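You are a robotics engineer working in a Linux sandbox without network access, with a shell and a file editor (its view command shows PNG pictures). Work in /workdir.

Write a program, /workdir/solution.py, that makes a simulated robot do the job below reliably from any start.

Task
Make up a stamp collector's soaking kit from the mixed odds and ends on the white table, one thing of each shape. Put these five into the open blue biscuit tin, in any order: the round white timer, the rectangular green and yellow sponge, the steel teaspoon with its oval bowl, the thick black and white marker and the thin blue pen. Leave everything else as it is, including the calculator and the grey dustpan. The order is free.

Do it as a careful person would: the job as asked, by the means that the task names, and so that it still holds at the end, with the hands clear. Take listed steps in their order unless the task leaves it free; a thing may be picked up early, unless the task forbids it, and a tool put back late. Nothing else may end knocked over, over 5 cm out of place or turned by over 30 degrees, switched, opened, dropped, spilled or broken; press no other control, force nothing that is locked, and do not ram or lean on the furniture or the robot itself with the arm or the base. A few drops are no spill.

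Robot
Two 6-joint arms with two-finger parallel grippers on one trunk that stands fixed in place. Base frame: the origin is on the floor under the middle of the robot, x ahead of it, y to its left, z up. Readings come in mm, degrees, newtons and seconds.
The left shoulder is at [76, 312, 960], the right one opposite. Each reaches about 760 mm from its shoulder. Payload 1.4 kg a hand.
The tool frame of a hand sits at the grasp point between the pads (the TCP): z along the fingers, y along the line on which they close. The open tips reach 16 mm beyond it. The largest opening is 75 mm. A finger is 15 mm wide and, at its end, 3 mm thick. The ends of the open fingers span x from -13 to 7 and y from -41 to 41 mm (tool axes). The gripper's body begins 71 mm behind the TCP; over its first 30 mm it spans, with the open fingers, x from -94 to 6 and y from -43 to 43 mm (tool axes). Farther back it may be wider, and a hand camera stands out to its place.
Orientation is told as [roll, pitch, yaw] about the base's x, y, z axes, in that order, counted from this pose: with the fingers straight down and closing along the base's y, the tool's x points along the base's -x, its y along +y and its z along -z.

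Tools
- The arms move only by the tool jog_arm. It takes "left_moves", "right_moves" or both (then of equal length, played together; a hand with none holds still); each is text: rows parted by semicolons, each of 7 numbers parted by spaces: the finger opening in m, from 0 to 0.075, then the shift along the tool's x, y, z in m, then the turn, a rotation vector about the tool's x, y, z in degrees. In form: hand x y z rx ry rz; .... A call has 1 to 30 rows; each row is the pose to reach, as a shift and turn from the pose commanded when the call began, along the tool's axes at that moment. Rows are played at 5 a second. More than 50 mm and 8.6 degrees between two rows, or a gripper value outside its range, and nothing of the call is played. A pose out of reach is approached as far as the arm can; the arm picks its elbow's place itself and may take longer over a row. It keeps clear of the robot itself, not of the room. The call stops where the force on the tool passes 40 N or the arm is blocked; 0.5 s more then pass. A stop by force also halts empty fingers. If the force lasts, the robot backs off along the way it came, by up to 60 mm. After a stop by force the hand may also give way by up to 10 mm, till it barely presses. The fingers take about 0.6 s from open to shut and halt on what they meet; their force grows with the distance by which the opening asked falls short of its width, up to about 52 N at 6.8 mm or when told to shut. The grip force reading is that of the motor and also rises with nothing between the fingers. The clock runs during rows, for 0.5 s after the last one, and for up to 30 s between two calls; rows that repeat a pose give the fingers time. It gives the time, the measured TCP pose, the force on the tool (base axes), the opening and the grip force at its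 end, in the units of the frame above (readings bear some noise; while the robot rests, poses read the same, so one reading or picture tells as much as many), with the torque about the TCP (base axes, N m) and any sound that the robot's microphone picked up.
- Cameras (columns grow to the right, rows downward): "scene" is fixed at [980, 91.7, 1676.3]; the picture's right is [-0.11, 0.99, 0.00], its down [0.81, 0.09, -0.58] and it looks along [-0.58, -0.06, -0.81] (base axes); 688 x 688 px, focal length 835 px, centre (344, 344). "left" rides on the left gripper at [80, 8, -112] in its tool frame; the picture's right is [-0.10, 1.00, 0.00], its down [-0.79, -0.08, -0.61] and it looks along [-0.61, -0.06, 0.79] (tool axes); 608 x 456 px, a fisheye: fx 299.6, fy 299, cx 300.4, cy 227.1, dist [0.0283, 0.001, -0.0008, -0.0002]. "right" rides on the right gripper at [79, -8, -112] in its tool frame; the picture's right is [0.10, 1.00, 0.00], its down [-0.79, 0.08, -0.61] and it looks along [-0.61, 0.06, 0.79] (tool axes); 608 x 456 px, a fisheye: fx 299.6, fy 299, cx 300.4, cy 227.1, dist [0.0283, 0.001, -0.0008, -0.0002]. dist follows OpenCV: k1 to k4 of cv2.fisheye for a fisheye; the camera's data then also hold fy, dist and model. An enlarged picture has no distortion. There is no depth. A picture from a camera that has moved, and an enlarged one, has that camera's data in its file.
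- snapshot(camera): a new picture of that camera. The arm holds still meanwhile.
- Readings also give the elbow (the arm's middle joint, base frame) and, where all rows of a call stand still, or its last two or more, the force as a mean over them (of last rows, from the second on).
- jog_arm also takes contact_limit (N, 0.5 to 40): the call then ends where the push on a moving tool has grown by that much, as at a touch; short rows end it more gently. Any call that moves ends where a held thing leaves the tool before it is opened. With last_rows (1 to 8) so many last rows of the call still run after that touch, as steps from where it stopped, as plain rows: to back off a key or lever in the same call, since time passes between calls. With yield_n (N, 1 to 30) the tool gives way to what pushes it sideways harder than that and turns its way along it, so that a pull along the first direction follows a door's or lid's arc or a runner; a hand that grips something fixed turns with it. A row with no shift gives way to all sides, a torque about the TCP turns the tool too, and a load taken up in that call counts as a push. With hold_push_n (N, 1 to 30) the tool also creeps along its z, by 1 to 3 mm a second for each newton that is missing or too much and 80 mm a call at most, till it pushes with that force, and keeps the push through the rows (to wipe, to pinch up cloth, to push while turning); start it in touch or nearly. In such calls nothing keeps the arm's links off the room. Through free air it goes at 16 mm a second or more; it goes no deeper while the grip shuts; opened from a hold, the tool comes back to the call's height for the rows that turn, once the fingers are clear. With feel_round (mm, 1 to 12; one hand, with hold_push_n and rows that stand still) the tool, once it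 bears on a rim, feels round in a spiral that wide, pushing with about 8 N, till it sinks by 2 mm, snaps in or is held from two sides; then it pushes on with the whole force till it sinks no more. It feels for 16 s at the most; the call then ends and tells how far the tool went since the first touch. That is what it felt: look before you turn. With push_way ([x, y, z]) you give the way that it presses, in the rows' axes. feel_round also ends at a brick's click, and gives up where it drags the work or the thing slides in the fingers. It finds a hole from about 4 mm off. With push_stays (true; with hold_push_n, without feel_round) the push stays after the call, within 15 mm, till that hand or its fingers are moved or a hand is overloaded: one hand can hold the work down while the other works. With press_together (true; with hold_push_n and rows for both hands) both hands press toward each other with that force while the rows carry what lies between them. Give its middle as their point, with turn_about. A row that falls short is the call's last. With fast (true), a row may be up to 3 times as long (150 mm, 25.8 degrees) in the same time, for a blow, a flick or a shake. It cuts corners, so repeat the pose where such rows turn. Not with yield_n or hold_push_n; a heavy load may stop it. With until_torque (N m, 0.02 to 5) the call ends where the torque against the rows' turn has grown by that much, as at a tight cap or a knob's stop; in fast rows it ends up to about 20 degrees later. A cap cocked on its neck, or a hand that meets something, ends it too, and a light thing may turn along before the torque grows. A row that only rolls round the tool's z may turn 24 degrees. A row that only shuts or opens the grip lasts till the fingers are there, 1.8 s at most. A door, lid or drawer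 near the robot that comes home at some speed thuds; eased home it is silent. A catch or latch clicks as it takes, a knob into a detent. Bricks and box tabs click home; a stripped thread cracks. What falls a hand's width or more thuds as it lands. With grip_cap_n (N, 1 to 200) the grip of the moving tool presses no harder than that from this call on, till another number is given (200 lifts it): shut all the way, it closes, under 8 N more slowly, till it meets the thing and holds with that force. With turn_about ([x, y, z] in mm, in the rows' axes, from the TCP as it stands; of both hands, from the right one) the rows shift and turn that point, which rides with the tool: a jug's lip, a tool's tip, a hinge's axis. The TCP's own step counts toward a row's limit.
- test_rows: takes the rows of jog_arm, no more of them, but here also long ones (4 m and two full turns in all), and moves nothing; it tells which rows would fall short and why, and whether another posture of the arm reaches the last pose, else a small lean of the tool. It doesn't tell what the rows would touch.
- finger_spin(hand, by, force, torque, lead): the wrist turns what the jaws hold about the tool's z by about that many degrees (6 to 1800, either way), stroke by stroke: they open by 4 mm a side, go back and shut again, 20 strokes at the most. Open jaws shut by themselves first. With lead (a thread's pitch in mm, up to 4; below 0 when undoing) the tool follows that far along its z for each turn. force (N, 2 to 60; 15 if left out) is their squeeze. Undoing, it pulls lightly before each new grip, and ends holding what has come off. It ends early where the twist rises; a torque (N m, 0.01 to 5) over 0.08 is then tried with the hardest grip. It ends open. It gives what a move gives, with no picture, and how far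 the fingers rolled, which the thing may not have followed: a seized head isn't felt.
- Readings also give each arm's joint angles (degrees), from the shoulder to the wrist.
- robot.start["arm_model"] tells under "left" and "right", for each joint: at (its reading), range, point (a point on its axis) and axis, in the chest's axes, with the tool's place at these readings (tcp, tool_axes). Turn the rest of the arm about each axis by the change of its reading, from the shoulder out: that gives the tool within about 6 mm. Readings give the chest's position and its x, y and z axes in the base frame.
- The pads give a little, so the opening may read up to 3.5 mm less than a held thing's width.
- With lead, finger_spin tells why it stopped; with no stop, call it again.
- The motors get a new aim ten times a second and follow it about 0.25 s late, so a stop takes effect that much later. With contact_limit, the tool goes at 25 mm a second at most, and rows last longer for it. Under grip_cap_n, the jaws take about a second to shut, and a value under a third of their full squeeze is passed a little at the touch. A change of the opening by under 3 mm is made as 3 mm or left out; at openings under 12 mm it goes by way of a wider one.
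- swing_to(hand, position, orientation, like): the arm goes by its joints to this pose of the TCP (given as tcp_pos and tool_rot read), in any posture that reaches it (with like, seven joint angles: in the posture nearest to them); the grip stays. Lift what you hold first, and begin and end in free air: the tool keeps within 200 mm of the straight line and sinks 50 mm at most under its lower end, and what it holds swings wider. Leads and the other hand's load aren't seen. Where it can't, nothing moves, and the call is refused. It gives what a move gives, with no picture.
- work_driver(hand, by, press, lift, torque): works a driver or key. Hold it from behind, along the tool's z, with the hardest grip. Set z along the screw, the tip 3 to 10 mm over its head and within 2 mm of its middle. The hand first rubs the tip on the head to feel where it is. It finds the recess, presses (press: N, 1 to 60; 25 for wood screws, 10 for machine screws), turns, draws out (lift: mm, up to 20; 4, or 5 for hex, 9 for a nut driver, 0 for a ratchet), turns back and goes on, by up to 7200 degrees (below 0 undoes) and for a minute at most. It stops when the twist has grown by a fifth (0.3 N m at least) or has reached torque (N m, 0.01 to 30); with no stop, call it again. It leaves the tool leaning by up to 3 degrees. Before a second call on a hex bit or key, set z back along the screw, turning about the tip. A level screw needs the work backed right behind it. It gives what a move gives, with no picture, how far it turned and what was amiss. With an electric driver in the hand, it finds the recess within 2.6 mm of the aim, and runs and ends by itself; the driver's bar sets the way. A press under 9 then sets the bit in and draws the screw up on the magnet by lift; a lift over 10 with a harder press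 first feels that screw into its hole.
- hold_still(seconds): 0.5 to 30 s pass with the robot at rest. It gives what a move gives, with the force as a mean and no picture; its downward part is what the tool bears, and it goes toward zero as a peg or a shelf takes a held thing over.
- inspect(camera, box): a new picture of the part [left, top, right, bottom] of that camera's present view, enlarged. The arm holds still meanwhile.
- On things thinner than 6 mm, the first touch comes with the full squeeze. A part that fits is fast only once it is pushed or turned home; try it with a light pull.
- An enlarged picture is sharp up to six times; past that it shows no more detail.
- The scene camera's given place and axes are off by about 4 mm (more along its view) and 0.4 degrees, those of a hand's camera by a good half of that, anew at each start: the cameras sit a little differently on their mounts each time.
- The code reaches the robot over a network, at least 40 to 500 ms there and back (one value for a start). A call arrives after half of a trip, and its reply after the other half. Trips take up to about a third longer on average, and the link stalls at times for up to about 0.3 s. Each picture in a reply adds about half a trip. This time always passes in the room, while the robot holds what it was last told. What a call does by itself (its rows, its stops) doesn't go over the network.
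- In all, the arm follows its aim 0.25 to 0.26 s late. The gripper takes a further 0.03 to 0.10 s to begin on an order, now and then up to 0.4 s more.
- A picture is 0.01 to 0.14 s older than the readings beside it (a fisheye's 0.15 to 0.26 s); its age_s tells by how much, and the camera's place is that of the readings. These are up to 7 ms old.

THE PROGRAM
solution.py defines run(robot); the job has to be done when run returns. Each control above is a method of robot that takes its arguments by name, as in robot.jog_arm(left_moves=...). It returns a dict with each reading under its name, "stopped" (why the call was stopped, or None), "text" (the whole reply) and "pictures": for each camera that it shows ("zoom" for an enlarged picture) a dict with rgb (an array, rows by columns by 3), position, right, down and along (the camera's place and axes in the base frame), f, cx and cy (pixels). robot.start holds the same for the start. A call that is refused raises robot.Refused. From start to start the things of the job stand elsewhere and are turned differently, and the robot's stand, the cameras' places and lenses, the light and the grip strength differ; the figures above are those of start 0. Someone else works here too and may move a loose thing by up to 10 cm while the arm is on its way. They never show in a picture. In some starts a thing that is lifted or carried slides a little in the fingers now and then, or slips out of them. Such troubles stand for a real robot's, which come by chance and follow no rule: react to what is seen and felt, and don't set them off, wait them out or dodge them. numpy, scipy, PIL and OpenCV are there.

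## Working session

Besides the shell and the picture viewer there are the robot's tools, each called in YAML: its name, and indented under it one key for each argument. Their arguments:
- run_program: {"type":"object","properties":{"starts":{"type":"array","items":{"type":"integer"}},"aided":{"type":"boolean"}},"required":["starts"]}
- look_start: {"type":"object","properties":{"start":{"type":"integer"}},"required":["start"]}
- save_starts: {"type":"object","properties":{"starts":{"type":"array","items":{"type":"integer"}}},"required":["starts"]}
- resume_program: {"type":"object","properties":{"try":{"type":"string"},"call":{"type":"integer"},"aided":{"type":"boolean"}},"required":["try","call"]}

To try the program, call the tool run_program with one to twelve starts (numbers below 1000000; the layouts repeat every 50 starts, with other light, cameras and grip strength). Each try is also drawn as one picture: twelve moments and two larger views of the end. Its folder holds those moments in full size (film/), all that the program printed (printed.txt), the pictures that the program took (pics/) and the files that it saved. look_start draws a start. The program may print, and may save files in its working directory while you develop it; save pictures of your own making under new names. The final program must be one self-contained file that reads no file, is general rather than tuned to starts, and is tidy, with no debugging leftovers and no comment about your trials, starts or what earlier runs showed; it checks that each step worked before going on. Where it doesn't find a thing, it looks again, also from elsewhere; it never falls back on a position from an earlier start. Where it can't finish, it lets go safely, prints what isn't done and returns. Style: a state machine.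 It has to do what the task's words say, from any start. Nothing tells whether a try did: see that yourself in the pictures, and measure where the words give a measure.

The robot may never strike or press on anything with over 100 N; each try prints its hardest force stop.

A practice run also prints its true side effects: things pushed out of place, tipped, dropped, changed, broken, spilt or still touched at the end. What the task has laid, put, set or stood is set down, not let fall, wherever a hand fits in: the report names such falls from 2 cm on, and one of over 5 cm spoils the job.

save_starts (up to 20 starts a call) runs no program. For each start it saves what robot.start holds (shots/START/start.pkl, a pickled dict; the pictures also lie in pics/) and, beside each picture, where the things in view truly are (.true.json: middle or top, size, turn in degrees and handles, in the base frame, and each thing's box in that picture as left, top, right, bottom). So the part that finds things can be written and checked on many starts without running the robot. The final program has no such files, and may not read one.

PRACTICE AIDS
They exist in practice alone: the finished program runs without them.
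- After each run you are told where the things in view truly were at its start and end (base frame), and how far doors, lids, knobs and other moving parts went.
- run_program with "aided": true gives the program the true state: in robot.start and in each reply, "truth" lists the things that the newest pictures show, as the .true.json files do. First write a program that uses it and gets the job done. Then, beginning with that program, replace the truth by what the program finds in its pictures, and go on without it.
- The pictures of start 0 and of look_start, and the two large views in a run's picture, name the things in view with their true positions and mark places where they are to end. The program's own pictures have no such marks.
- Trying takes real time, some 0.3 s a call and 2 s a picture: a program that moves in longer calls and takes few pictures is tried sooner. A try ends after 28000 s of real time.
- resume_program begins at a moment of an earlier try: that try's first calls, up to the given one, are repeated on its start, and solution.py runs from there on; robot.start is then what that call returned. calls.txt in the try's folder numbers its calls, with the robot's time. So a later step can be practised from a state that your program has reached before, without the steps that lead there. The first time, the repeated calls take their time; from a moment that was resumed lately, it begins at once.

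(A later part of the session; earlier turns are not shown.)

```bash
cd /workdir && ls && wc -l src/*.py && cat build.sh && ls runs | tail -20
```

```text
ba.pkl
ba.py
brief.sh
build.sh
cal2.py
crop.py
debug.py
debug_old.py
dev0.py
errs.pkl
errs.py
exp_cling.py
exp_creep.py
final_043.py
final_048.py
fing.py
fing2.py
fing3.py
geo.py
geo2.py
handerr.py
lib.py
mk_marker_set.py
mk_pan_set.py
mk_resume.py
mk_worlds.py
mont.py
p.py
p_h.py
p_tidy.py
patch.py
pics
replay.py
runs
shots
solution.py
src
src_bak_029
src_bak_032
src_bak_034
src_bak_042
src_bak_047
src_bak_053
src_v1
src_v2
src_v3
start0
stat_aim.py
stat_app.py
stat_bank.py
stat_edge.py
stat_held.py
stat_roll.py
t.py
t1.py
t2.py
t3.py
t87.py
t_corner.py
t_edge.py
t_far.py
t_flip.py
t_fun.py
t_fun2.py
t_hover.py
t_marker.py
t_mcue.py
t_mcue_rep.py
t_moved.py
t_moved.sh
t_mset.py
t_mview.py
t_mview2.py
t_pan.py
t_pan2.py
t_pan3.py
t_pan3.sh
t_panfit.py
t_pantilt.py
t_pen.py
t_pl.py
t_skew.py
t_snag.py
t_sweep.py
t_var.sh
t_wall.py
tab.py
test_false.py
test_held.py
test_held2.py
test_held3.py
test_plan.py
test_scene.py
test_spoon.py
test_world.py
truecam.py
v1.py
v2.py
v3.py
v4.py
worlds0.pkl
worlds1.pkl
x_bank.py
x_fun.py
x_stop.py
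x_stop2.py
x_stop3.py
z1.py
z2.py
   92 src/a_geom.py
   83 src/b_shapes.py
  255 src/c_vision.py
  108 src/d_body.py
  308 src/e_world.py
  254 src/f_plan.py
  205 src/g_arm.py
  360 src/h_job.py
 1665 total
#!/bin/bash
cd /workdir
python3 - "$1" <<'PY'
import glob, sys, ast
text = "\n\n\n".join(open(f).read().strip("\n") for f in sorted(glob.glob("src/[a-z]_*.py"))) + "\n"
if sys.argv[1] != "final":
    text += open("debug.py").read()
ast.parse(text)
open("solution.py", "w").write(text)
PY
051_start87
052_start87
053_start142
053_start145
053_start195
053_start237
053_start245
053_start287
053_start92
053_start95
054_start192
054_start242
054_start295
054_start337
054_start345
054_start387
054_start392
054_start395
054_start445
054_start495
```

```bash
cd /workdir && cat src/h_job.py
```

```text
# ---------------------------------------------------------------- the job

FAILURES_PER_THING, FAILURES_IN_ALL, INSPECTIONS = 8, 30, 3
DETOUR = 7.0  # the cost of taking a thing out of its turn
# Where a hand looks from in a search: its side, then the wrist's bearing and distance from the shoulder.
LOOKOUTS = (("right", 28, 290), ("right", 20, 450), ("right", -15, 360), ("left", -20, 420), ("left", -42, 300),
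            ("right", 48, 380), ("left", 0, 330))
HIGH_LOOKOUT = ("right", -5, 430, 230, 20)  # with the wrist's height and the hand's tilt


class State(Enum):
    SURVEY = auto()
    CHOOSE = auto()
    SEARCH = auto()
    APPROACH = auto()
    AIM = auto()
    REACH_IN = auto()
    GRIP = auto()
    LIFT = auto()
    CARRY = auto()
    SET_DOWN = auto()
    SHED = auto()
    VERIFY = auto()
    RECOVER = auto()
    INSPECT = auto()
    GIVE_UP = auto()
    REPORT = auto()
    DONE = auto()


class Goal(Enum):
    """Where a held thing is to be laid."""
    TIN = auto()
    RELAY = auto()
    BACK = auto()


class Job:
    """The state machine. Each state is the method of its name, which gives the next state."""

    def __init__(self, robot):
        self.robot, self.world = robot, World()
        self.scene = SceneCamera(robot, self.world)
        self.arms = {side: Arm(robot, side, self.world) for side in SHOULDERS}
        self.arm, self.thing = self.arms["right"], KIT[0]
        self.chosen_grip = self.place = self.hover_height = None
        self.goals = []  # the goals left to try for the thing in hand, the next one first
        self.hard_to_see = set()  # the things that the hand's camera has missed or misread from close by
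        self.failures, self.relays, self.inspections = Counter(), Counter(), 0

    def run(self):
        state = State.SURVEY
        while state is not State.DONE:
            try:
                state = getattr(self, state.name.lower())()
            except Exception as trouble:  # a failed step, a refused call or a fault: the hand draws back in any case
                print(f"{state.name.lower()}, {self.thing.name}: {trouble}")
                self.failures[self.thing] += 1
                if state is State.GIVE_UP:
                    state = State.REPORT
                else:
                    state = State.RECOVER if self.failures.total() < FAILURES_IN_ALL else State.GIVE_UP

    # -- helpers

    @property
    def form(self):
        return self.world.form[self.thing]

    def unknown(self):
        return [thing for thing in SHAPES if thing not in self.world.at]

    def lost(self):
        """The things that might have fallen into the tin."""
        return self.world.touched.intersection(self.unknown())

    def in_the_way(self, thing):
        """A sponge that stands on edge in the middle of the tin leaves no room for the timer."""
        world = self.world
        upright = world.packed(thing) and world.form[thing] is SPONGE_ON_EDGE
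        return upright and not world.packed(TIMER) and separation(world.at[thing], world.at[TIN])[0] < 40

    def take_arm(self, side):
        for other in self.arms.values():
            if other.side != side:
                other.park()
        self.arm = self.arms[side]

    def park_arms(self):
        for arm in self.arms.values():
            arm.park()

    def go_to_lookout(self, side, azimuth, distance, height=130, tilt=28):
        self.take_arm(side)
        self.arm.travel(tool_in(side, np.array([azimuth, distance, height, tilt, 0.0, 0.0])))

    def check_load(self):
        if not self.arm.holds(self.form):
            raise Trouble(f"not held: the fingers stand at {self.arm.gap:.0f} mm")

    def come_down(self, tool, overrun, tolerance):
        left_over = self.arm.lower(tool, overrun)
        if left_over > tolerance:
            raise Trouble(f"the hand met something {left_over:.0f} mm early")

    def vantage(self):
        clearance = 26.0 + 20 * min(self.failures[self.thing], 2)
        return self.arm.vantage_over(self.chosen_grip.entry, self.world.at[self.thing][:3, 3], clearance)

    def place_for_load(self):
        goal, arm = self.goals[0], self.arm
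        if goal is Goal.BACK:
            return Place(0.0, self.chosen_grip.tool, self.chosen_grip.tool @ arm.held, 0.0)
        return plan_place(self.world, arm.side, self.thing, arm.held, goal is Goal.TIN)

    # -- states

    def survey(self):
        """Finds the things in the pictures of the start."""
        pictures = self.robot.start["pictures"]
        self.scene.look([thing for thing in SHAPES if thing is not SPOON], picture=pictures["scene"])
        for side in ("right", "left"):
            self.arms[side].look(self.unknown(), picture=pictures[side])
        if FUNNEL not in self.world.at:  # it is tall enough to be in the hand's way
            self.go_to_lookout(*HIGH_LOOKOUT)
            self.arm.look(self.unknown())
        return State.CHOOSE

    def choose(self):
        """Picks the next thing, the hand and the grip. A thing that is hard to grip waits for those around it."""
        pending = [thing for thing in KIT if (not self.world.packed(thing) or self.in_the_way(thing))
                   and self.failures[thing] < FAILURES_PER_THING]
        if not pending:
            return State.INSPECT
        pending.sort(key=lambda thing: (thing is TIMER, self.failures[thing] // 4))
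        self.thing = pending[0]
        if self.thing not in self.world.at or TIN not in self.world.at:
            return State.SEARCH
        best, best_cost = None, np.inf
        for thing in pending:
            detour = DETOUR * (thing is not pending[0])
            if thing in self.world.at and detour < best_cost:
                tin_allowed = thing is not TIMER or len(pending) == 1  # it would be in the hand's way there
                move = plan_move(self.world, thing, tin_allowed, self.relays[thing] <= self.failures[thing])
                if move and move.grip.cost + detour < best_cost:
                    self.thing, best, best_cost = thing, move, move.grip.cost + detour
        if best is None:
            del self.world.at[self.thing]
            raise Trouble("no way to grip it and to lay it down")
        self.chosen_grip = best.grip
        self.goals = [Goal.TIN, Goal.TIN] * best.to_tin + [Goal.RELAY, Goal.RELAY, Goal.BACK]
        self.take_arm(best.grip.side)
        return State.APPROACH

    def search(self):
        """Looks for the thing and the tin with the fixed camera, then with the hands from one place after another."""
        def found_by(camera):
            camera.look(self.unknown(), self.lost())
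            return self.thing in self.world.at and TIN in self.world.at

        self.park_arms()
        if found_by(self.scene):
            return State.CHOOSE
        for lookout in LOOKOUTS:
            self.go_to_lookout(*lookout)
            if found_by(self.arm):
                return State.CHOOSE
        self.failures[self.thing] += 2
        raise Trouble("not found")

    def approach(self):
        """Hovers over the thing until the hand's own picture puts it right under the grip."""
        arm, thing = self.arm, self.thing
        self.world.loosen(PAN, JOSTLED)  # its walls are in the fingers' way, and are best measured from close by
        for _ in range(4):
            arm.travel(self.vantage())
            if thing not in arm.look([thing]):
                del self.world.at[thing]
                raise Trouble("not where it was")
            before = self.chosen_grip
            alike = [grip for grip in grips(self.world, arm.side, thing) if np.allclose(grip.held, before.held)]
            if not alike:
                return State.CHOOSE
            self.chosen_grip = min(alike, key=lambda grip: grip.cost + separation(grip.tool, before.tool)[1] / 8)
            if self.chosen_grip.cost > before.cost + 4:
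                return State.CHOOSE
            if arm.is_over(self.vantage(), 22, 8):
                return State.AIM
        raise Trouble("the hand doesn't settle over it")

    def aim(self):
        """Comes down until the fingertips are just above the thing, and centres them on it by another picture."""
        arm, thing, form = self.arm, self.thing, self.form
        self.hover_height = arm.tool[2, 3]
        self.world.touched.add(thing)
        arm.opening = self.chosen_grip.opening
        headroom = (form.size[2] + 9 - HANDLING[form].tips) * UP
        self.come_down(shifted(self.chosen_grip.entry, headroom), 0.0, 9.0)
        sought = {thing} - self.hard_to_see
        for _ in range(3):
            before = self.world.at[thing]
            seen = sought <= arm.look(sought)
            aside, turned = separation(before, self.world.at[thing])
            if not seen or self.form is not form or aside > 20 or (form.period and turned > 10):
                self.hard_to_see.add(thing)  # it has moved, or this view deceives: the one from above decides
                self.world.form[thing] = form
                self.world.put(thing, before, JUST_LAID)
                raise Trouble("it isn't seen as it was from above")
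            tool = shifted(self.chosen_grip.tool, (self.world.at[thing] - before)[:3, 3] * [1, 1, 0])
            self.chosen_grip = self.chosen_grip._replace(tool=tool)
            entry = self.chosen_grip.entry
            if abs((arm.tool - entry)[:2, 3] @ entry[:2, 1]) < (arm.opening - HANDLING[form].width) / 6:
                break
            arm.glide(shifted(entry, headroom), 5.0)
        return State.REACH_IN if self.chosen_grip.standoff else State.GRIP

    def reach_in(self):
        """Takes a thing out of a corner: the fingers go in lengthwise, deeper as they narrow, and out the same way."""
        arm, grip, handling = self.arm, self.chosen_grip, HANDLING[self.form]
        back = -grip.tool[:3, 2]
        self.come_down(shifted(grip.entry, 6 * UP), 0.0, 9.0)
        arm.lower(shifted(grip.tool, 6 * UP), 0.0, back)
        arm.set_fingers(handling.width + 4)
        arm.lower(arm.tool, 10.0, back)
        self.world.take_away(self.thing)
        self.world.loosen(PAN, JOSTLED)
        arm.set_fingers(0.0, grip_cap_n=handling.force)
        outside = shifted(arm.tool, grip.standoff * back)
        for _ in range(2):
            arm.glide(outside, 7.0)
        return State.LIFT

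    def grip(self):
        """Comes down around the thing and shuts the fingers."""
        arm, grip, handling = self.arm, self.chosen_grip, HANDLING[self.form]
        lower_finger = (grip.opening - handling.width) / 2 * abs(grip.tool[2, 1])
        self.come_down(grip.tool, 0.0 if handling.tips else 4.0, 9.0 + lower_finger)
        if lower_finger > handling.tips + 2:  # it has met the ground early, and rises as the fingers close
            arm.set_fingers(handling.width + 9)
            arm.glide(shifted(grip.tool, -3 * UP))
        self.world.take_away(self.thing)
        arm.set_fingers(0.0, grip_cap_n=handling.force)
        return State.LIFT

    def lift(self):
        """Lifts the thing and looks how it lies in the hand."""
        arm = self.arm
        self.check_load()
        self.hard_to_see.discard(self.thing)
        arm.load, arm.held = self.form, self.chosen_grip.held
        arm.rise(self.hover_height)
        self.check_load()
        arm.look()
        return State.CARRY

    def carry(self):
        """Hovers over the place until the hand's own picture puts it right under the thing."""
        arm, checked = self.arm, False
        for _ in range(5):
            self.place = self.place_for_load()
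            if not np.isfinite(self.place.cost):
                raise Trouble("no place for it")
            if checked and arm.is_over(self.place.tool, 25, 15):
                return State.SET_DOWN
            arm.travel(arm.hover_over(self.place.tool, 24.0))
            self.check_load()
            needed = {TIN} if self.goals[0] is Goal.TIN else set()
            checked = needed <= arm.look(needed)
            if not checked:
                self.scene.look(needed)
        raise Trouble("the hand doesn't settle over its place")

    def set_down(self):
        """Lowers the thing until it rests, and lets go."""
        arm, place = self.arm, self.place
        self.hover_height = arm.tool[2, 3]
        last_try = self.goals.count(self.goals[0]) == 1
        tolerance = np.clip(HIGHEST_FALL - place.fall, 4, np.inf if last_try else 10)
        self.come_down(place.tool, 7.0 if place.fall < 3 else 0.0, tolerance)
        self.check_load()
        at = arm.tool @ arm.held
        arm.let_go(self.form)
        if self.goals[0] is Goal.RELAY:  # a finger that brushed it on the way up could set it rolling
            arm.set_fingers(FULL_OPENING)
        self.world.put(self.thing, flat_pose(*at[:2, 3], place.at[2, 3], yaw_of(at)), JUST_LAID)
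        return State.SHED if self.thing is SPONGE else State.VERIFY

    def shed(self):
        """Lifts the fingertips just clear of a soft thing. If it has caught on one of them, it is lowered again."""
        arm, low = self.arm, self.arm.tool
        rise = self.place.at[2, 3] + self.form.size[2] + 24 - arm.tips[:, 2].min()
        if self.goals[0] is Goal.TIN:  # the camera has to see over the rim
            rise = max(rise, TABLE + TIN.size[2] + 18 - (low @ arm.mount)[2, 3])
        for _ in range(5):
            arm.ease_up(low[2, 3] + rise)
            if not self.world.hangs(arm.shot(), self.thing, arm.tips):
                return State.VERIFY
            arm.lower(low, 0.0)
        raise Trouble("it hangs on a finger")

    def verify(self):
        """Draws back and looks whether the thing lies where it was laid. If not in the tin, it is sought outside."""
        self.arm.withdraw(self.hover_height)
        if self.goals[0] is not Goal.TIN:
            self.relays[self.thing] += 1
            self.arm.look([self.thing])
        elif self.thing not in self.arm.look(in_tin=self.world.contents()):
            self.scene.look([self.thing])
        if self.in_the_way(self.thing):
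            raise Trouble("it stands on edge")
        return State.CHOOSE

    def recover(self):
        """Goes on to the next goal with a thing that is still held; else draws back and looks for it."""
        arm, thing = self.arm, self.thing
        arm.set_fingers(arm.opening)
        if arm.load and arm.holds(arm.load):
            self.goals.pop(0)
            return State.CARRY if self.goals else State.GIVE_UP
        if self.chosen_grip:
            self.world.failed_grips.append(self.chosen_grip.tool)
        arm.let_go(self.form)
        arm.withdraw(TABLE + 140)
        self.world.loosen(PAN, JOSTLED)
        if thing not in self.world.at or not self.world.packed(thing):
            arm.look([thing], self.world.touched & {thing})
        return State.CHOOSE

    def inspect(self):
        """Takes the hands away and makes sure that nothing of the kit lies outside the tin."""
        packed = self.world.contents()
        self.go_to_lookout(*LOOKOUTS[0])
        self.arm.look(KIT)
        self.park_arms()
        self.scene.look((TIN, *KIT), self.lost())
        self.inspections += 1
        strayed = not set(packed) <= set(self.world.contents())
        return State.CHOOSE if strayed and self.inspections < INSPECTIONS else State.REPORT

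    def give_up(self):
        """Lowers what is still held onto whatever is below it, and takes the hands away."""
        arm = self.arm
        if arm.load:
            lowest = apply(arm.tool, arm.points())[:, 2].min()
            arm.lower(shifted(arm.tool, (TABLE - lowest) * UP), 22.0)
        arm.let_go(self.form)
        arm.withdraw(TABLE + 140)
        self.park_arms()
        return State.REPORT

    def report(self):
        missing = [thing.name for thing in KIT if not self.world.packed(thing)]
        print("Not in the tin: " + ", ".join(missing) if missing else "All five things are in the tin.")
        return State.DONE


def run(robot):
    Job(robot).run()
```

```bash
cd /workdir && cat src/f_plan.py src/g_arm.py
```

```text
# ---------------------------------------------------------------- planning grips and places

@dataclass(frozen=True)
class Handling:
    width: float     # where it is gripped
    gaps: tuple      # the finger gaps between which it is held
    openings: tuple  # of the fingers as they come down around it, the usual one first
    force: float     # of the squeeze, in N
    offsets: tuple   # grip points along its length, clear of steps such as a cap's edge
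    height: float    # of its long axis
    tips: float      # how high above its bottom the fingertips stay
    bank: float      # how far the hand may well lean along its closing line
    edge: float      # how far aside of its long axis it touches the ground when it leans
    spot: tuple      # its place in the tin, away from the shoulder and to the left
    leeway: float    # how far from that place it may well lie

    @property
    def release(self):
        return min(self.width + 13, FULL_OPENING)


FLAT_SPONGE = Handling(62, (20, 68), (75,), 7, (-26, 0, 26), 16, 7, 12, 31, (0, 28), 5)
HANDLING = {
    PEN: Handling(10, (3, 16), (34, 22), 30, (-32, -12, 0, 12, 32), 5, 0, 24, 0, (0, -26), 10),
    MARKER: Handling(17, (9, 24), (38, 28, 22), 30, (-36, -18, -1, 39), 8.5, 0, 28, 0, (0, -40), 10),
    SPOON: Handling(5, (1.2, 12), (34, 20), 30, (-26, -2), 8, 0, 12, 8, (0, -50), 10),
    SPONGE: FLAT_SPONGE,
    SPONGE_UPSIDE_DOWN: FLAT_SPONGE,
    SPONGE_ON_EDGE: Handling(30, (8, 36), (60, 46), 7, (-26, 0, 26), 42, 30, 12, 15, (0, 58), 10),
    TIMER: Handling(62, (52, 68), (75,), 30, (0,), 15, 6, 4, 31, (2, 28), 30),
    TIMER_ON_SIDE: Handling(62, (52, 68), (75,), 30, (-14,), 31, 18, 16, 0, (2, 28), 10),
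}
HIGHEST_FALL, HIGHEST_HEAP = 44.0, 57.0
PITCHES = (4, 10, 16, 22, 28, 34, 40, 46)
CORNER_BANK, CORNER_OPENING, CORNER_STANDOFF = 28, 29, 32
STEEP_BANK = 32  # beyond it the fingertips hardly get past the middle of a rod that lies free


class Grip(namedtuple("Grip", "cost side tool held opening standoff")):
    """The hand's pose, the gripped thing's pose in tool axes, and how far the hand comes in along its fingers."""

    @property
    def entry(self):
        """The pose to which the hand comes straight down."""
        return shifted(self.tool, -self.standoff * self.tool[:3, 2])


# at: where the thing comes to rest. fall: how far above that it is let go.
Place = namedtuple("Place", "cost tool at fall")
Move = namedtuple("Move", "grip to_tin")


def solid_pieces(shape):
    """Convex pieces of a thing that a hand or a carried thing could meet."""
    if shape is TIN:
        ring = lathe((TIN_RADIUS + 1, 85))
        return [np.array(pair) for pair in zip(ring, np.roll(ring, 1, axis=0))]
    if shape is PAN:
        wall = wire(np.array([(-153, 121, 3), (10, 121, 45), (61, 121, 45)]), 20.0)
        walls = [wall[i:i + 2] * (1, side, 1) for side in (-1, 1) for i in range(len(wall) - 1)]
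        return walls + [mirrored((48, 121, 46), (62, 121, 46)), PAN.parts[1].points]
    if shape is FUNNEL:
        return [lathe((66, 145))]
    if shape is PEN:
        return [rod(5, (-71, 2), (-58, 5), (71, 5))]
    return [part.points for part in shape.parts]


def underside(shape):
    """Points all over the bottom of a thing."""
    length, width, _ = shape.size
    if not shape.period:
        return lathe((width / 2, 0), (width / 3, 0), (width / 6, 0))[::3]
    if shape is SPOON:
        return np.vstack([grid(np.linspace(-70, 20, 12), (-3, 3), (0,)), lathe((14, 2), stretch=1.62, at=46)[::4]])
    return grid(np.linspace(-length / 2, length / 2, 14), np.linspace(-width / 2, width / 2, 2 + width // 12), (0,))


class Relief:
    """The height of everything known around a point."""

    def __init__(self, world, centre, reach, cell, without=None):
        self.corner, self.cell = np.asarray(centre[:2]) - reach, cell
        self.grown = {0: np.zeros((int(2 * reach / cell),) * 2, np.float32)}
        pieces = [apply(at, piece) for thing, at in world.at.items() if thing is not without
                  for piece in solid_pieces(world.form[thing])]
        for piece in sorted(pieces, key=lambda piece: piece[:, 2].max()):
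            cv2.fillConvexPoly(self.grown[0], cv2.convexHull(self.cells(piece)[:, ::-1].copy()), piece[:, 2].max())

    def cells(self, points):
        return np.round((points[..., :2] - self.corner) / self.cell).astype(np.int32)

    def heights(self, points, margin):
        """The height of the highest thing within a margin of each point."""
        if margin not in self.grown:
            self.grown[margin] = cv2.dilate(self.grown[0], disc(round(margin / self.cell)))
        cells = np.clip(self.cells(points), 0, len(self.grown[0]) - 1)
        return self.grown[margin][cells[..., 0], cells[..., 1]]

    def lift(self, points, margin):
        """How far each cloud of points has to rise to pass over everything with a margin."""
        return (self.heights(points, margin) - points[..., 2]).max(-1)


def reach_cost(slack_left):
    return np.where(slack_left < 0, np.inf, 4 * ramp(slack_left, 26, 0) ** 2)


def held_pose(shape, flip, pitch, offset):
    """Where a thing lies in a hand that grips it at a pitch, facing along it or (flipped) against it."""
    handling = HANDLING[shape]
    rotation = turn("ZY", np.stack(np.broadcast_arrays(flip, -np.asarray(pitch)), -1)) @ FINGERS_DOWN
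    position = np.multiply.outer(offset, (1.0, 0, 0)) - rotation @ PAD
    position[..., 2] = handling.tips - (rotation @ fingertips(0).T)[..., 2, :].min(-1)
    return inverse(pose(rotation, position))


def banked(shape, banks):
    """Rolls of a thing about its long axis."""
    axis = shifted(np.eye(4), HANDLING[shape].height * UP)
    return axis @ pose(turn("x", banks), np.zeros(3)) @ inverse(axis)


def grips(world, side, thing):
    """The ways in which a hand can grip a thing, the best first."""
    at, form = world.at[thing], world.form[thing]
    handling = HANDLING[form]
    steps = 2.2 * handling.bank // 4
    spins = (yaw_of(at),) if form.period else bearing(side, at[:3, 3]) + np.arange(-80, 100, 10)
    banks = 4 * np.arange(-steps, steps + 1)
    spin, flip, pitch, offset, bank = grid(spins, (0, 180), PITCHES, handling.offsets, banks).T
    held = held_pose(form, flip, pitch, offset)
    base = np.maximum(world.floor(at[:3, 3]), at[2, 3] - 3)
    leaning = flat_pose(*at[:2, 3], base, spin) @ banked(form, bank)
    tool = leaning @ inverse(held)
    rise = base + handling.tips - apply(tool, fingertips(handling.width))[..., 2].min(-1)
    tool = shifted(tool, leaning[:, :3, 2] * (rise / leaning[:, 2, 2])[:, None])

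    cost = reach_cost(world.slack(side, tool)) + 3 * (bank / max(handling.bank, 12)) ** 2 + (offset / 28) ** 2
    cost += ((pitch - 16) / 30) ** 2 + (posture(side, tool)[:, 5] / 110) ** 2
    failures = sum(np.linalg.norm(apply(tool - failed, WRIST), axis=(1, 2)) < 30 for failed in world.failed_grips)
    cost += np.maximum(failures - 1, 0)  # one failure may be chance
    relief, found = Relief(world, at[:3, 3], 280.0, 1.0, without=thing), []
    for opening, standoff in [(opening, 0) for opening in handling.openings] + [(CORNER_OPENING, CORNER_STANDOFF)]:
        hand = hand_points(opening)
        if standoff:  # into a corner the fingers feel their way
            hand = np.vstack([hand - standoff * UP, hand[hand[:, 2] < -standoff]])
            extra = np.where((abs(bank) >= CORNER_BANK) & (opening > handling.width), 2.0, np.inf)
        else:
            extra = np.where(abs(bank) <= 1.6 * handling.bank, 3.0 * (abs(bank) > STEEP_BANK), np.inf)
        usable = np.flatnonzero(np.isfinite(cost + extra))
        points = apply(tool[usable], hand)
        total = (cost + extra)[usable] + (handling.openings[0] - opening) / 6
        for margin, price in ((0, np.inf), (2, 4.0), (4, 3.0), (7, 1.5), (12, 0.7)):
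            total += np.where(relief.lift(points, margin) > 1 - margin / 2, price, 0.0)
        found += [Grip(c, side, tool[i], held[i], opening, standoff) for c, i in zip(total, usable) if np.isfinite(c)]
    return sorted(found, key=lambda grip: grip.cost)


def best_place(world, side, shape, held, poses, banks, cost, relief, opening):
    """Picks among level poses of a thing on a floor, with the hand's banks and the costs so far, and lifts it clear."""
    below = apply(poses, underside(shape))
    floor = poses[0, 2, 3]
    support = np.maximum(relief.heights(below, 0), floor)
    rest = (support - below[..., 2]).max(-1)
    lift = np.maximum(rest, relief.lift(below, 4))
    uneven = (support < support.max(-1, keepdims=True) - 4).mean(-1)
    cost = cost + rest / 25 + uneven * (30 if shape is TIMER else 2) + 1.2 * (relief.lift(below, 9) > lift + 20)
    settled = np.percentile(support, 30, axis=-1) - floor
    settled *= (shape.size[1] > 40) & (rest < HIGHEST_HEAP)  # else it may roll or topple off what is below it
    lift += HANDLING[shape].edge * abs(np.sin(np.radians(banks)))
    tool = shifted(poses, lift[:, None] * UP) @ banked(shape, banks) @ inverse(held)
    above = shifted(tool, (80 - lift[:, None]) * UP)
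    cost += reach_cost(np.minimum(world.slack(side, tool), world.slack(side, above) + 10))
    chosen = np.argsort(cost + (lift - settled) / 8)[:4000]
    poses, tool, cost, lift, settled = (values[chosen] for values in (poses, tool, cost, lift, settled))

    points = apply(tool, hand_points(opening))
    extra = np.maximum(np.maximum(relief.lift(points, 5), floor - 2 - points[..., 2].min(-1)), 0)
    fall = lift + extra - settled
    cost += fall / 10 + np.maximum(fall - 12, 0) / 2 + 1.5 * (relief.lift(points, 10) > extra + 10)
    cost[fall > HIGHEST_FALL] = np.inf
    i = np.argmin(cost)
    return Place(cost[i], shifted(tool[i], extra[i] * UP), shifted(poses[i], settled[i] * UP), fall[i])


def facing(held):
    """The turn about z from a held thing's length to the way that the hand points."""
    return yaw_of(inverse(held) @ pose(FINGERS_DOWN, np.zeros(3)))


def place_in_tin(world, side, shape, held, relief):
    handling, centre = HANDLING[shape], world.at[TIN][:3, 3]
    tin = flat_pose(*centre[:2], TABLE + TIN_FLOOR, bearing(side, centre))
    steps = np.arange(-66, 67, 4)
    x, y, swing, lean = grid(steps, steps, (-40, -24, -12, 0, 12, 24, 40), (0, 0.4, 0.7, 1)).T
    poses = flat_pose(x, y, 0.0, swing - facing(held))
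    outward = -np.sign(np.sum(poses[:, :2, 1] * poses[:, :2, 3], axis=1))
    banks = -outward * lean * handling.bank
    inside = np.linalg.norm(apply(poses, underside(shape))[..., :2], axis=-1).max(-1) < TIN_RADIUS - 4
    cost = np.hypot(x - handling.spot[0], y - handling.spot[1]) / handling.leeway
    cost += abs(swing) / (16 if shape.period else 60) + 0.8 * lean
    poses, banks, cost = tin @ poses[inside], banks[inside], cost[inside]
    return best_place(world, side, shape, held, poses, banks, cost, relief, handling.release)


def place_for_relay(world, side, shape, held, relief):
    """A place on the bare table from which the right hand can take a thing on to the tin."""
    centre = world.at[TIN][:3, 3]
    x, y, heading = grid(np.arange(320, 600, 12), np.arange(-320, 120, 14), np.arange(-180, 180, 12)).T
    poses = flat_pose(x, y, TABLE, heading)
    bare = cv2.distanceTransform(np.pad(world.bare[1:-1, 1:-1], 1).astype(np.uint8), cv2.DIST_L2, 3) * MAP_CELL
    cells = np.round((apply(poses, underside(shape)[::3])[..., :2] - WORK_AREA[0]) / MAP_CELL).astype(int)
    room = bare[np.clip(cells[..., 0], 0, len(bare) - 1), np.clip(cells[..., 1], 0, bare.shape[1] - 1)].min(-1)
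    poses, room = poses[room > 10], room[room > 10]
    if not len(poses):
        return Place(np.inf, None, None, 0.0)
    pitch = np.clip((np.linalg.norm(centre[:2] - SHOULDERS["right"][:2]) - 440) / 4.5, 16, 42)
    onward = []
    for flip in (0, 180):
        tool = poses @ inverse(held_pose(shape, flip, pitch, 0.0))
        crowded = relief.lift(apply(tool, hand_points(FULL_OPENING)[::4]), 14) > 0
        roll = posture("right", tool)[:, 5]
        onward.append(reach_cost(world.slack("right", tool) - 10) + (roll / 70) ** 2 + 6 * crowded)
    roll = posture(side, poses @ inverse(held))[:, 5]
    cost = np.min(onward, axis=0) + 5 * ramp(room, 50, 10) ** 2 + (roll / 110) ** 2
    cost += 2.5 * (shape is MARKER) * poses[:, 1, 0] ** 2  # lying along the table's near edge, it could roll over it
    return best_place(world, side, shape, held, poses, np.zeros(len(poses)), cost, relief, FULL_OPENING)


def plan_place(world, side, thing, held, to_tin):
    reach, cell, planner = (280.0, 1.0, place_in_tin) if to_tin else (460.0, 2.0, place_for_relay)
    relief = Relief(world, world.at[TIN][:3, 3], reach, cell, without=thing)
    return planner(world, side, world.form[thing], held, relief)


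def plan_move(world, thing, tin_allowed, relay_allowed):
    """The grip to use next, and whether it takes the thing to the tin or only to a relay place."""
    options = {side: grips(world, side, thing) for side in SHOULDERS}
    best, best_cost, tried = None, np.inf, set()
    for grip in options["right"] if tin_allowed else ():
        kind = np.round(grip.held[[0, 0, 2], [2, 3, 3]] if world.form[thing].period else abs(grip.held[0, 2:3]), 2)
        if tuple(kind) not in tried and grip.cost < best_cost:
            tried.add(tuple(kind))
            cost = grip.cost + plan_place(world, "right", thing, grip.held, True).cost
            if cost < best_cost:
                best, best_cost = Move(grip, True), cost
    best_cost = best.grip.cost - 3 if best else np.inf
    for grip in options["left"][:4] + options["right"][:3] if relay_allowed else ():
        if grip.cost < best_cost:
            cost = grip.cost + plan_place(world, grip.side, thing, grip.held, False).cost / 4
            if cost < best_cost:
                best, best_cost = Move(grip, False), cost
    return best
# ---------------------------------------------------------------- moving an arm

PARKED = {"left": np.array([40.0, 300, 230, 10, 0, 0]), "right": np.array([-40.0, 300, 230, 10, 0, 0])}
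ROWS_PER_CALL = 24
UNSEEN_CLUTTER = 25.0
STICKING = 26.0    # the most that joint friction swallows of a move
LIGHT_TOUCH = 5.0  # how far the command may lie beyond what the hand touches
LOWEST_EYE = TABLE + 105  # from lower down, a hand's camera sees flat things too much from the side
WELL_IN_VIEW = 50.0       # a thing that lies farther along the tool's x runs out of the picture
HELD_SPREAD = np.array([1.0, 4, 1.5, 1.5, 1, 1.5])
SWINGS = (-10, 10, -20, 20, -32, 32, -45, 45)


class Trouble(Exception):
    """A step didn't work."""


class Arm:
    """One arm with its gripper and camera. Moves are counted from where it is read to be, so its lag cancels."""

    def __init__(self, robot, side, world):
        self.robot, self.side, self.world = robot, side, world
        self.opening = FULL_OPENING
        self.load, self.held = None, None  # the form of the thing in the hand, and its pose in tool axes
        self.parked = side == "left"
        self.note(robot.start)
        view = View(robot.start["pictures"][side])
        self.told_mount = inverse(self.reading) @ view.camera
        self.mount = shifted(self.told_mount, -finger_offset(view.seen_from(self.told_mount), self.gap))

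    def note(self, reply):
        self.reading = pose(turn("xyz", reply[f"{self.side}_tool_rot"]) @ FINGERS_DOWN, reply[f"{self.side}_tcp_pos"])
        self.gap = reply[f"{self.side}_finger_gap"]

    @property
    def tool(self):
        return self.world.corrected(self.side, self.reading)

    @property
    def tips(self):
        return apply(self.tool, fingertips(self.gap))

    def points(self):
        """Points on the hand and on what it holds, with room for that to slide down, in tool axes."""
        hand = hand_points(max(self.gap, self.opening))
        if not self.load:
            return hand
        return np.vstack([hand, apply(self.held, underside(self.load) - self.load.size[2] / 4 * UP)])

    # -- seeing

    def shot(self, box=None, white=None, picture=None):
        """A picture in tool axes, with the hand masked out. The pose of the held thing is measured in it."""
        view = View(picture or take_picture(self.robot, self.side, box), white)
        self.reading = view.camera @ inverse(self.told_mount)
        view = view.seen_from(self.mount)
        for part in hand_bodies(self.gap):
            view.block(part)
        if self.load:
            self.find_load(view)
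            view.block(self.load.points(self.held))
        return Shot(self.side, view, self.reading, self.mount, self.shot)

    def look(self, on_table=(), in_tin=(), picture=None):
        return self.world.observe(self.shot(picture=picture), on_table, in_tin)

    def find_load(self, view):
        """Measures how the held thing lies. It may have slid down, or swung about the pads."""
        about_pads, unmoved = shifted(self.held, -PAD), shifted(np.eye(4), PAD)
        shape = self.load.moved(about_pads)
        guesses = [shifted(unmoved, -slide * self.held[:3, 2]) for slide in range(7, shape.size[2] - 15, 7)]
        guesses += [pose(turn("y", swing), PAD) for swing in SWINGS if shape.period]
        still, *moved = (fit(view, shape, guess, HELD_SPREAD) for guess in (unmoved, *guesses))
        best = max(moved, key=lambda sighting: sighting.merit)
        best = best if best.merit > still.merit + 0.1 else still
        if best.beats(shape.sure):
            self.held = best.pose @ about_pads

    # -- moving

    def play(self, path, **options):
        """Plays a chain of readings that begins with the present one."""
        self.parked = False
        for first in range(0, len(path) - 1, ROWS_PER_CALL):
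            steps = inverse(path[first]) @ path[first + 1:first + 1 + ROWS_PER_CALL]
            rows = np.c_[np.full(len(steps), self.opening / 1000), steps[:, :3, 3] / 1000,
                         Rotation.from_matrix(steps[:, :3, :3]).as_rotvec(degrees=True)]
            text = ";".join(" ".join(f"{value:.5f}" for value in row) for row in rows)
            reply = self.robot.jog_arm(**{f"{self.side}_moves": text}, **options)
            self.note(reply)
            if reply["stopped"]:
                raise Trouble(f"the {self.side} arm was stopped: {reply['stopped']}")

    def follow(self, postures, step):
        """Goes through postures, as far as it can reach, in rows of about a step's length."""
        postures = np.vstack([posture(self.side, self.reading), drawn_in(self.side, postures)])
        tools = tool_in(self.side, postures)
        turns = np.degrees(Rotation.from_matrix((inverse(tools[:-1]) @ tools[1:])[:, :3, :3]).magnitude())
        turns = np.maximum(turns, abs(np.diff(postures[:, [0, 3, 4, 5]], axis=0)).max(1))
        lengths = np.linalg.norm(np.diff(tools[:, :3, 3], axis=0), axis=1)
        run = np.r_[0, np.cumsum(np.maximum(lengths / step, turns / 6.5) + 1e-6)]
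        rows = np.linspace(0, run[-1], int(run[-1]) + 2)
        self.play(tool_in(self.side, np.stack([np.interp(rows, run, column) for column in postures.T], 1)))
        self.world.loosen(self.side, ERROR_PER_ROW * np.sqrt(run[-1] * step / 30))

    def posture_for(self, tool):
        return posture(self.side, self.world.as_read(self.side, tool))

    def glide(self, tool, step=20.0):
        self.follow(self.posture_for(tool)[None], step)

    def rise(self, height):
        """Straight up until the TCP is at a height."""
        goal = shifted(self.tool, (height - self.tool[2, 3]) * UP)
        for _ in range(4):
            if self.tool[2, 3] < height - 6:
                self.glide(goal)

    def travel(self, goal):
        """Goes to a pose, over all that lies between."""
        relief = Relief(self.world, (self.tool[:3, 3] + goal[:3, 3]) / 2, 600.0, 3.0)
        postures = np.linspace(posture(self.side, self.reading), self.posture_for(goal), 25)
        points = apply(self.world.corrected(self.side, tool_in(self.side, postures)), self.points())
        ground = TABLE + UNSEEN_CLUTTER * (np.linalg.norm(goal[:2, 3] - self.tool[:2, 3]) > 70)
        lifts = np.maximum(np.maximum(relief.heights(points, 18), ground) + 22 - points[..., 2], 0).max(-1)
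        lifts = np.max([np.pad(lifts, 2)[i:i + len(lifts)] for i in range(5)], axis=0)
        self.rise(self.tool[2, 3] + lifts[0])
        postures[:, 2] += lifts
        postures[0] = posture(self.side, self.reading)
        self.follow(postures[1:], 28.0 if self.load else 38.0)
        for _ in range(3):
            miss = twist_between(self.tool, goal)
            if np.linalg.norm(miss[3:]) > 9 or np.linalg.norm(miss[:3]) > 3:
                self.glide(goal)

    def hover_over(self, tool, clearance):
        """The pose above another from which the hand can come straight down to it."""
        relief = Relief(self.world, tool[:3, 3], 300.0, 2.0)
        points = apply(tool, self.points())
        lift = (np.maximum(relief.heights(points, 22), TABLE) - points[..., 2]).max()
        return shifted(tool, max(lift + clearance, 0.0) * UP)

    def vantage_over(self, tool, target, clearance):
        """A hover over a pose, drawn back as far as is needed to have a target point well in the picture."""
        hover = self.hover_over(tool, clearance)
        hover = shifted(hover, max(LOWEST_EYE - (hover @ self.mount)[2, 3], 0.0) * UP)
        too_far = max((target - hover[:3, 3]) @ hover[:3, 0] - WELL_IN_VIEW, 0.0)
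        back = hover[:3, 0] * [1, 1, 0]
        return self.hover_over(shifted(hover, too_far * back / (back @ back)), clearance)

    def is_over(self, tool, aside, turned):
        """Whether the hand is straight above a pose, or as near to that as it can reach."""
        above = drawn_in(self.side, self.posture_for(shifted(tool, (self.tool - tool)[2, 3] * UP)))
        return np.less(separation(self.reading, tool_in(self.side, above)), (aside, turned)).all()

    def lower(self, goal, overrun, up=UP):
        """Comes down in steps to a pose, and by overrun beyond it, until it touches. Gives the height that is left."""
        def height():
            return (self.tool - goal)[:3, 3] @ up

        start, missing = height(), 0.0
        if np.linalg.norm((self.tool - goal)[:3, 3] - start * up) > 5:
            self.glide(shifted(goal, start * up))
            start = height()
        for _ in range(24):
            before = height()
            if before < 1.0 - overrun:
                break
            step = min(max(before / 2.5, 4.0), 16.0, max(before + overrun, 2.0))
            self.glide(shifted(goal, (before - step) * up), 10.0)
            gained = before - height()
            missing = missing + step - max(gained, 0.0) if gained < 0.5 * step else 0.0
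            moving = start - height() > 4.0
            if missing > (np.clip(2 * before, LIGHT_TOUCH, STICKING) if moving else STICKING):
                break
        if missing > 2 * LIGHT_TOUCH:
            self.glide(shifted(self.tool, (missing - LIGHT_TOUCH) * up))
        return height()

    def holds(self, form):
        least, most = HANDLING[form].gaps
        return least < self.gap < most

    def set_fingers(self, opening, **options):
        self.opening = opening
        self.play(np.array([self.reading] * 3), **options)

    def let_go(self, form):
        """Opens the fingers no wider than is needed."""
        self.load = None
        self.set_fingers(min(max(HANDLING[form].release, self.gap + 10, self.opening), FULL_OPENING))

    def ease_up(self, height):
        """Rises, slowly at first so that nothing comes along."""
        self.glide(shifted(self.tool, np.clip(height - self.tool[2, 3], 0, 40) * UP), 7.0)
        self.rise(height)

    def withdraw(self, height):
        self.ease_up(height)
        self.set_fingers(FULL_OPENING)

    def park(self):
        if not self.parked:
            self.travel(self.world.corrected(self.side, tool_in(self.side, PARKED[self.side])))
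            self.parked = True
```

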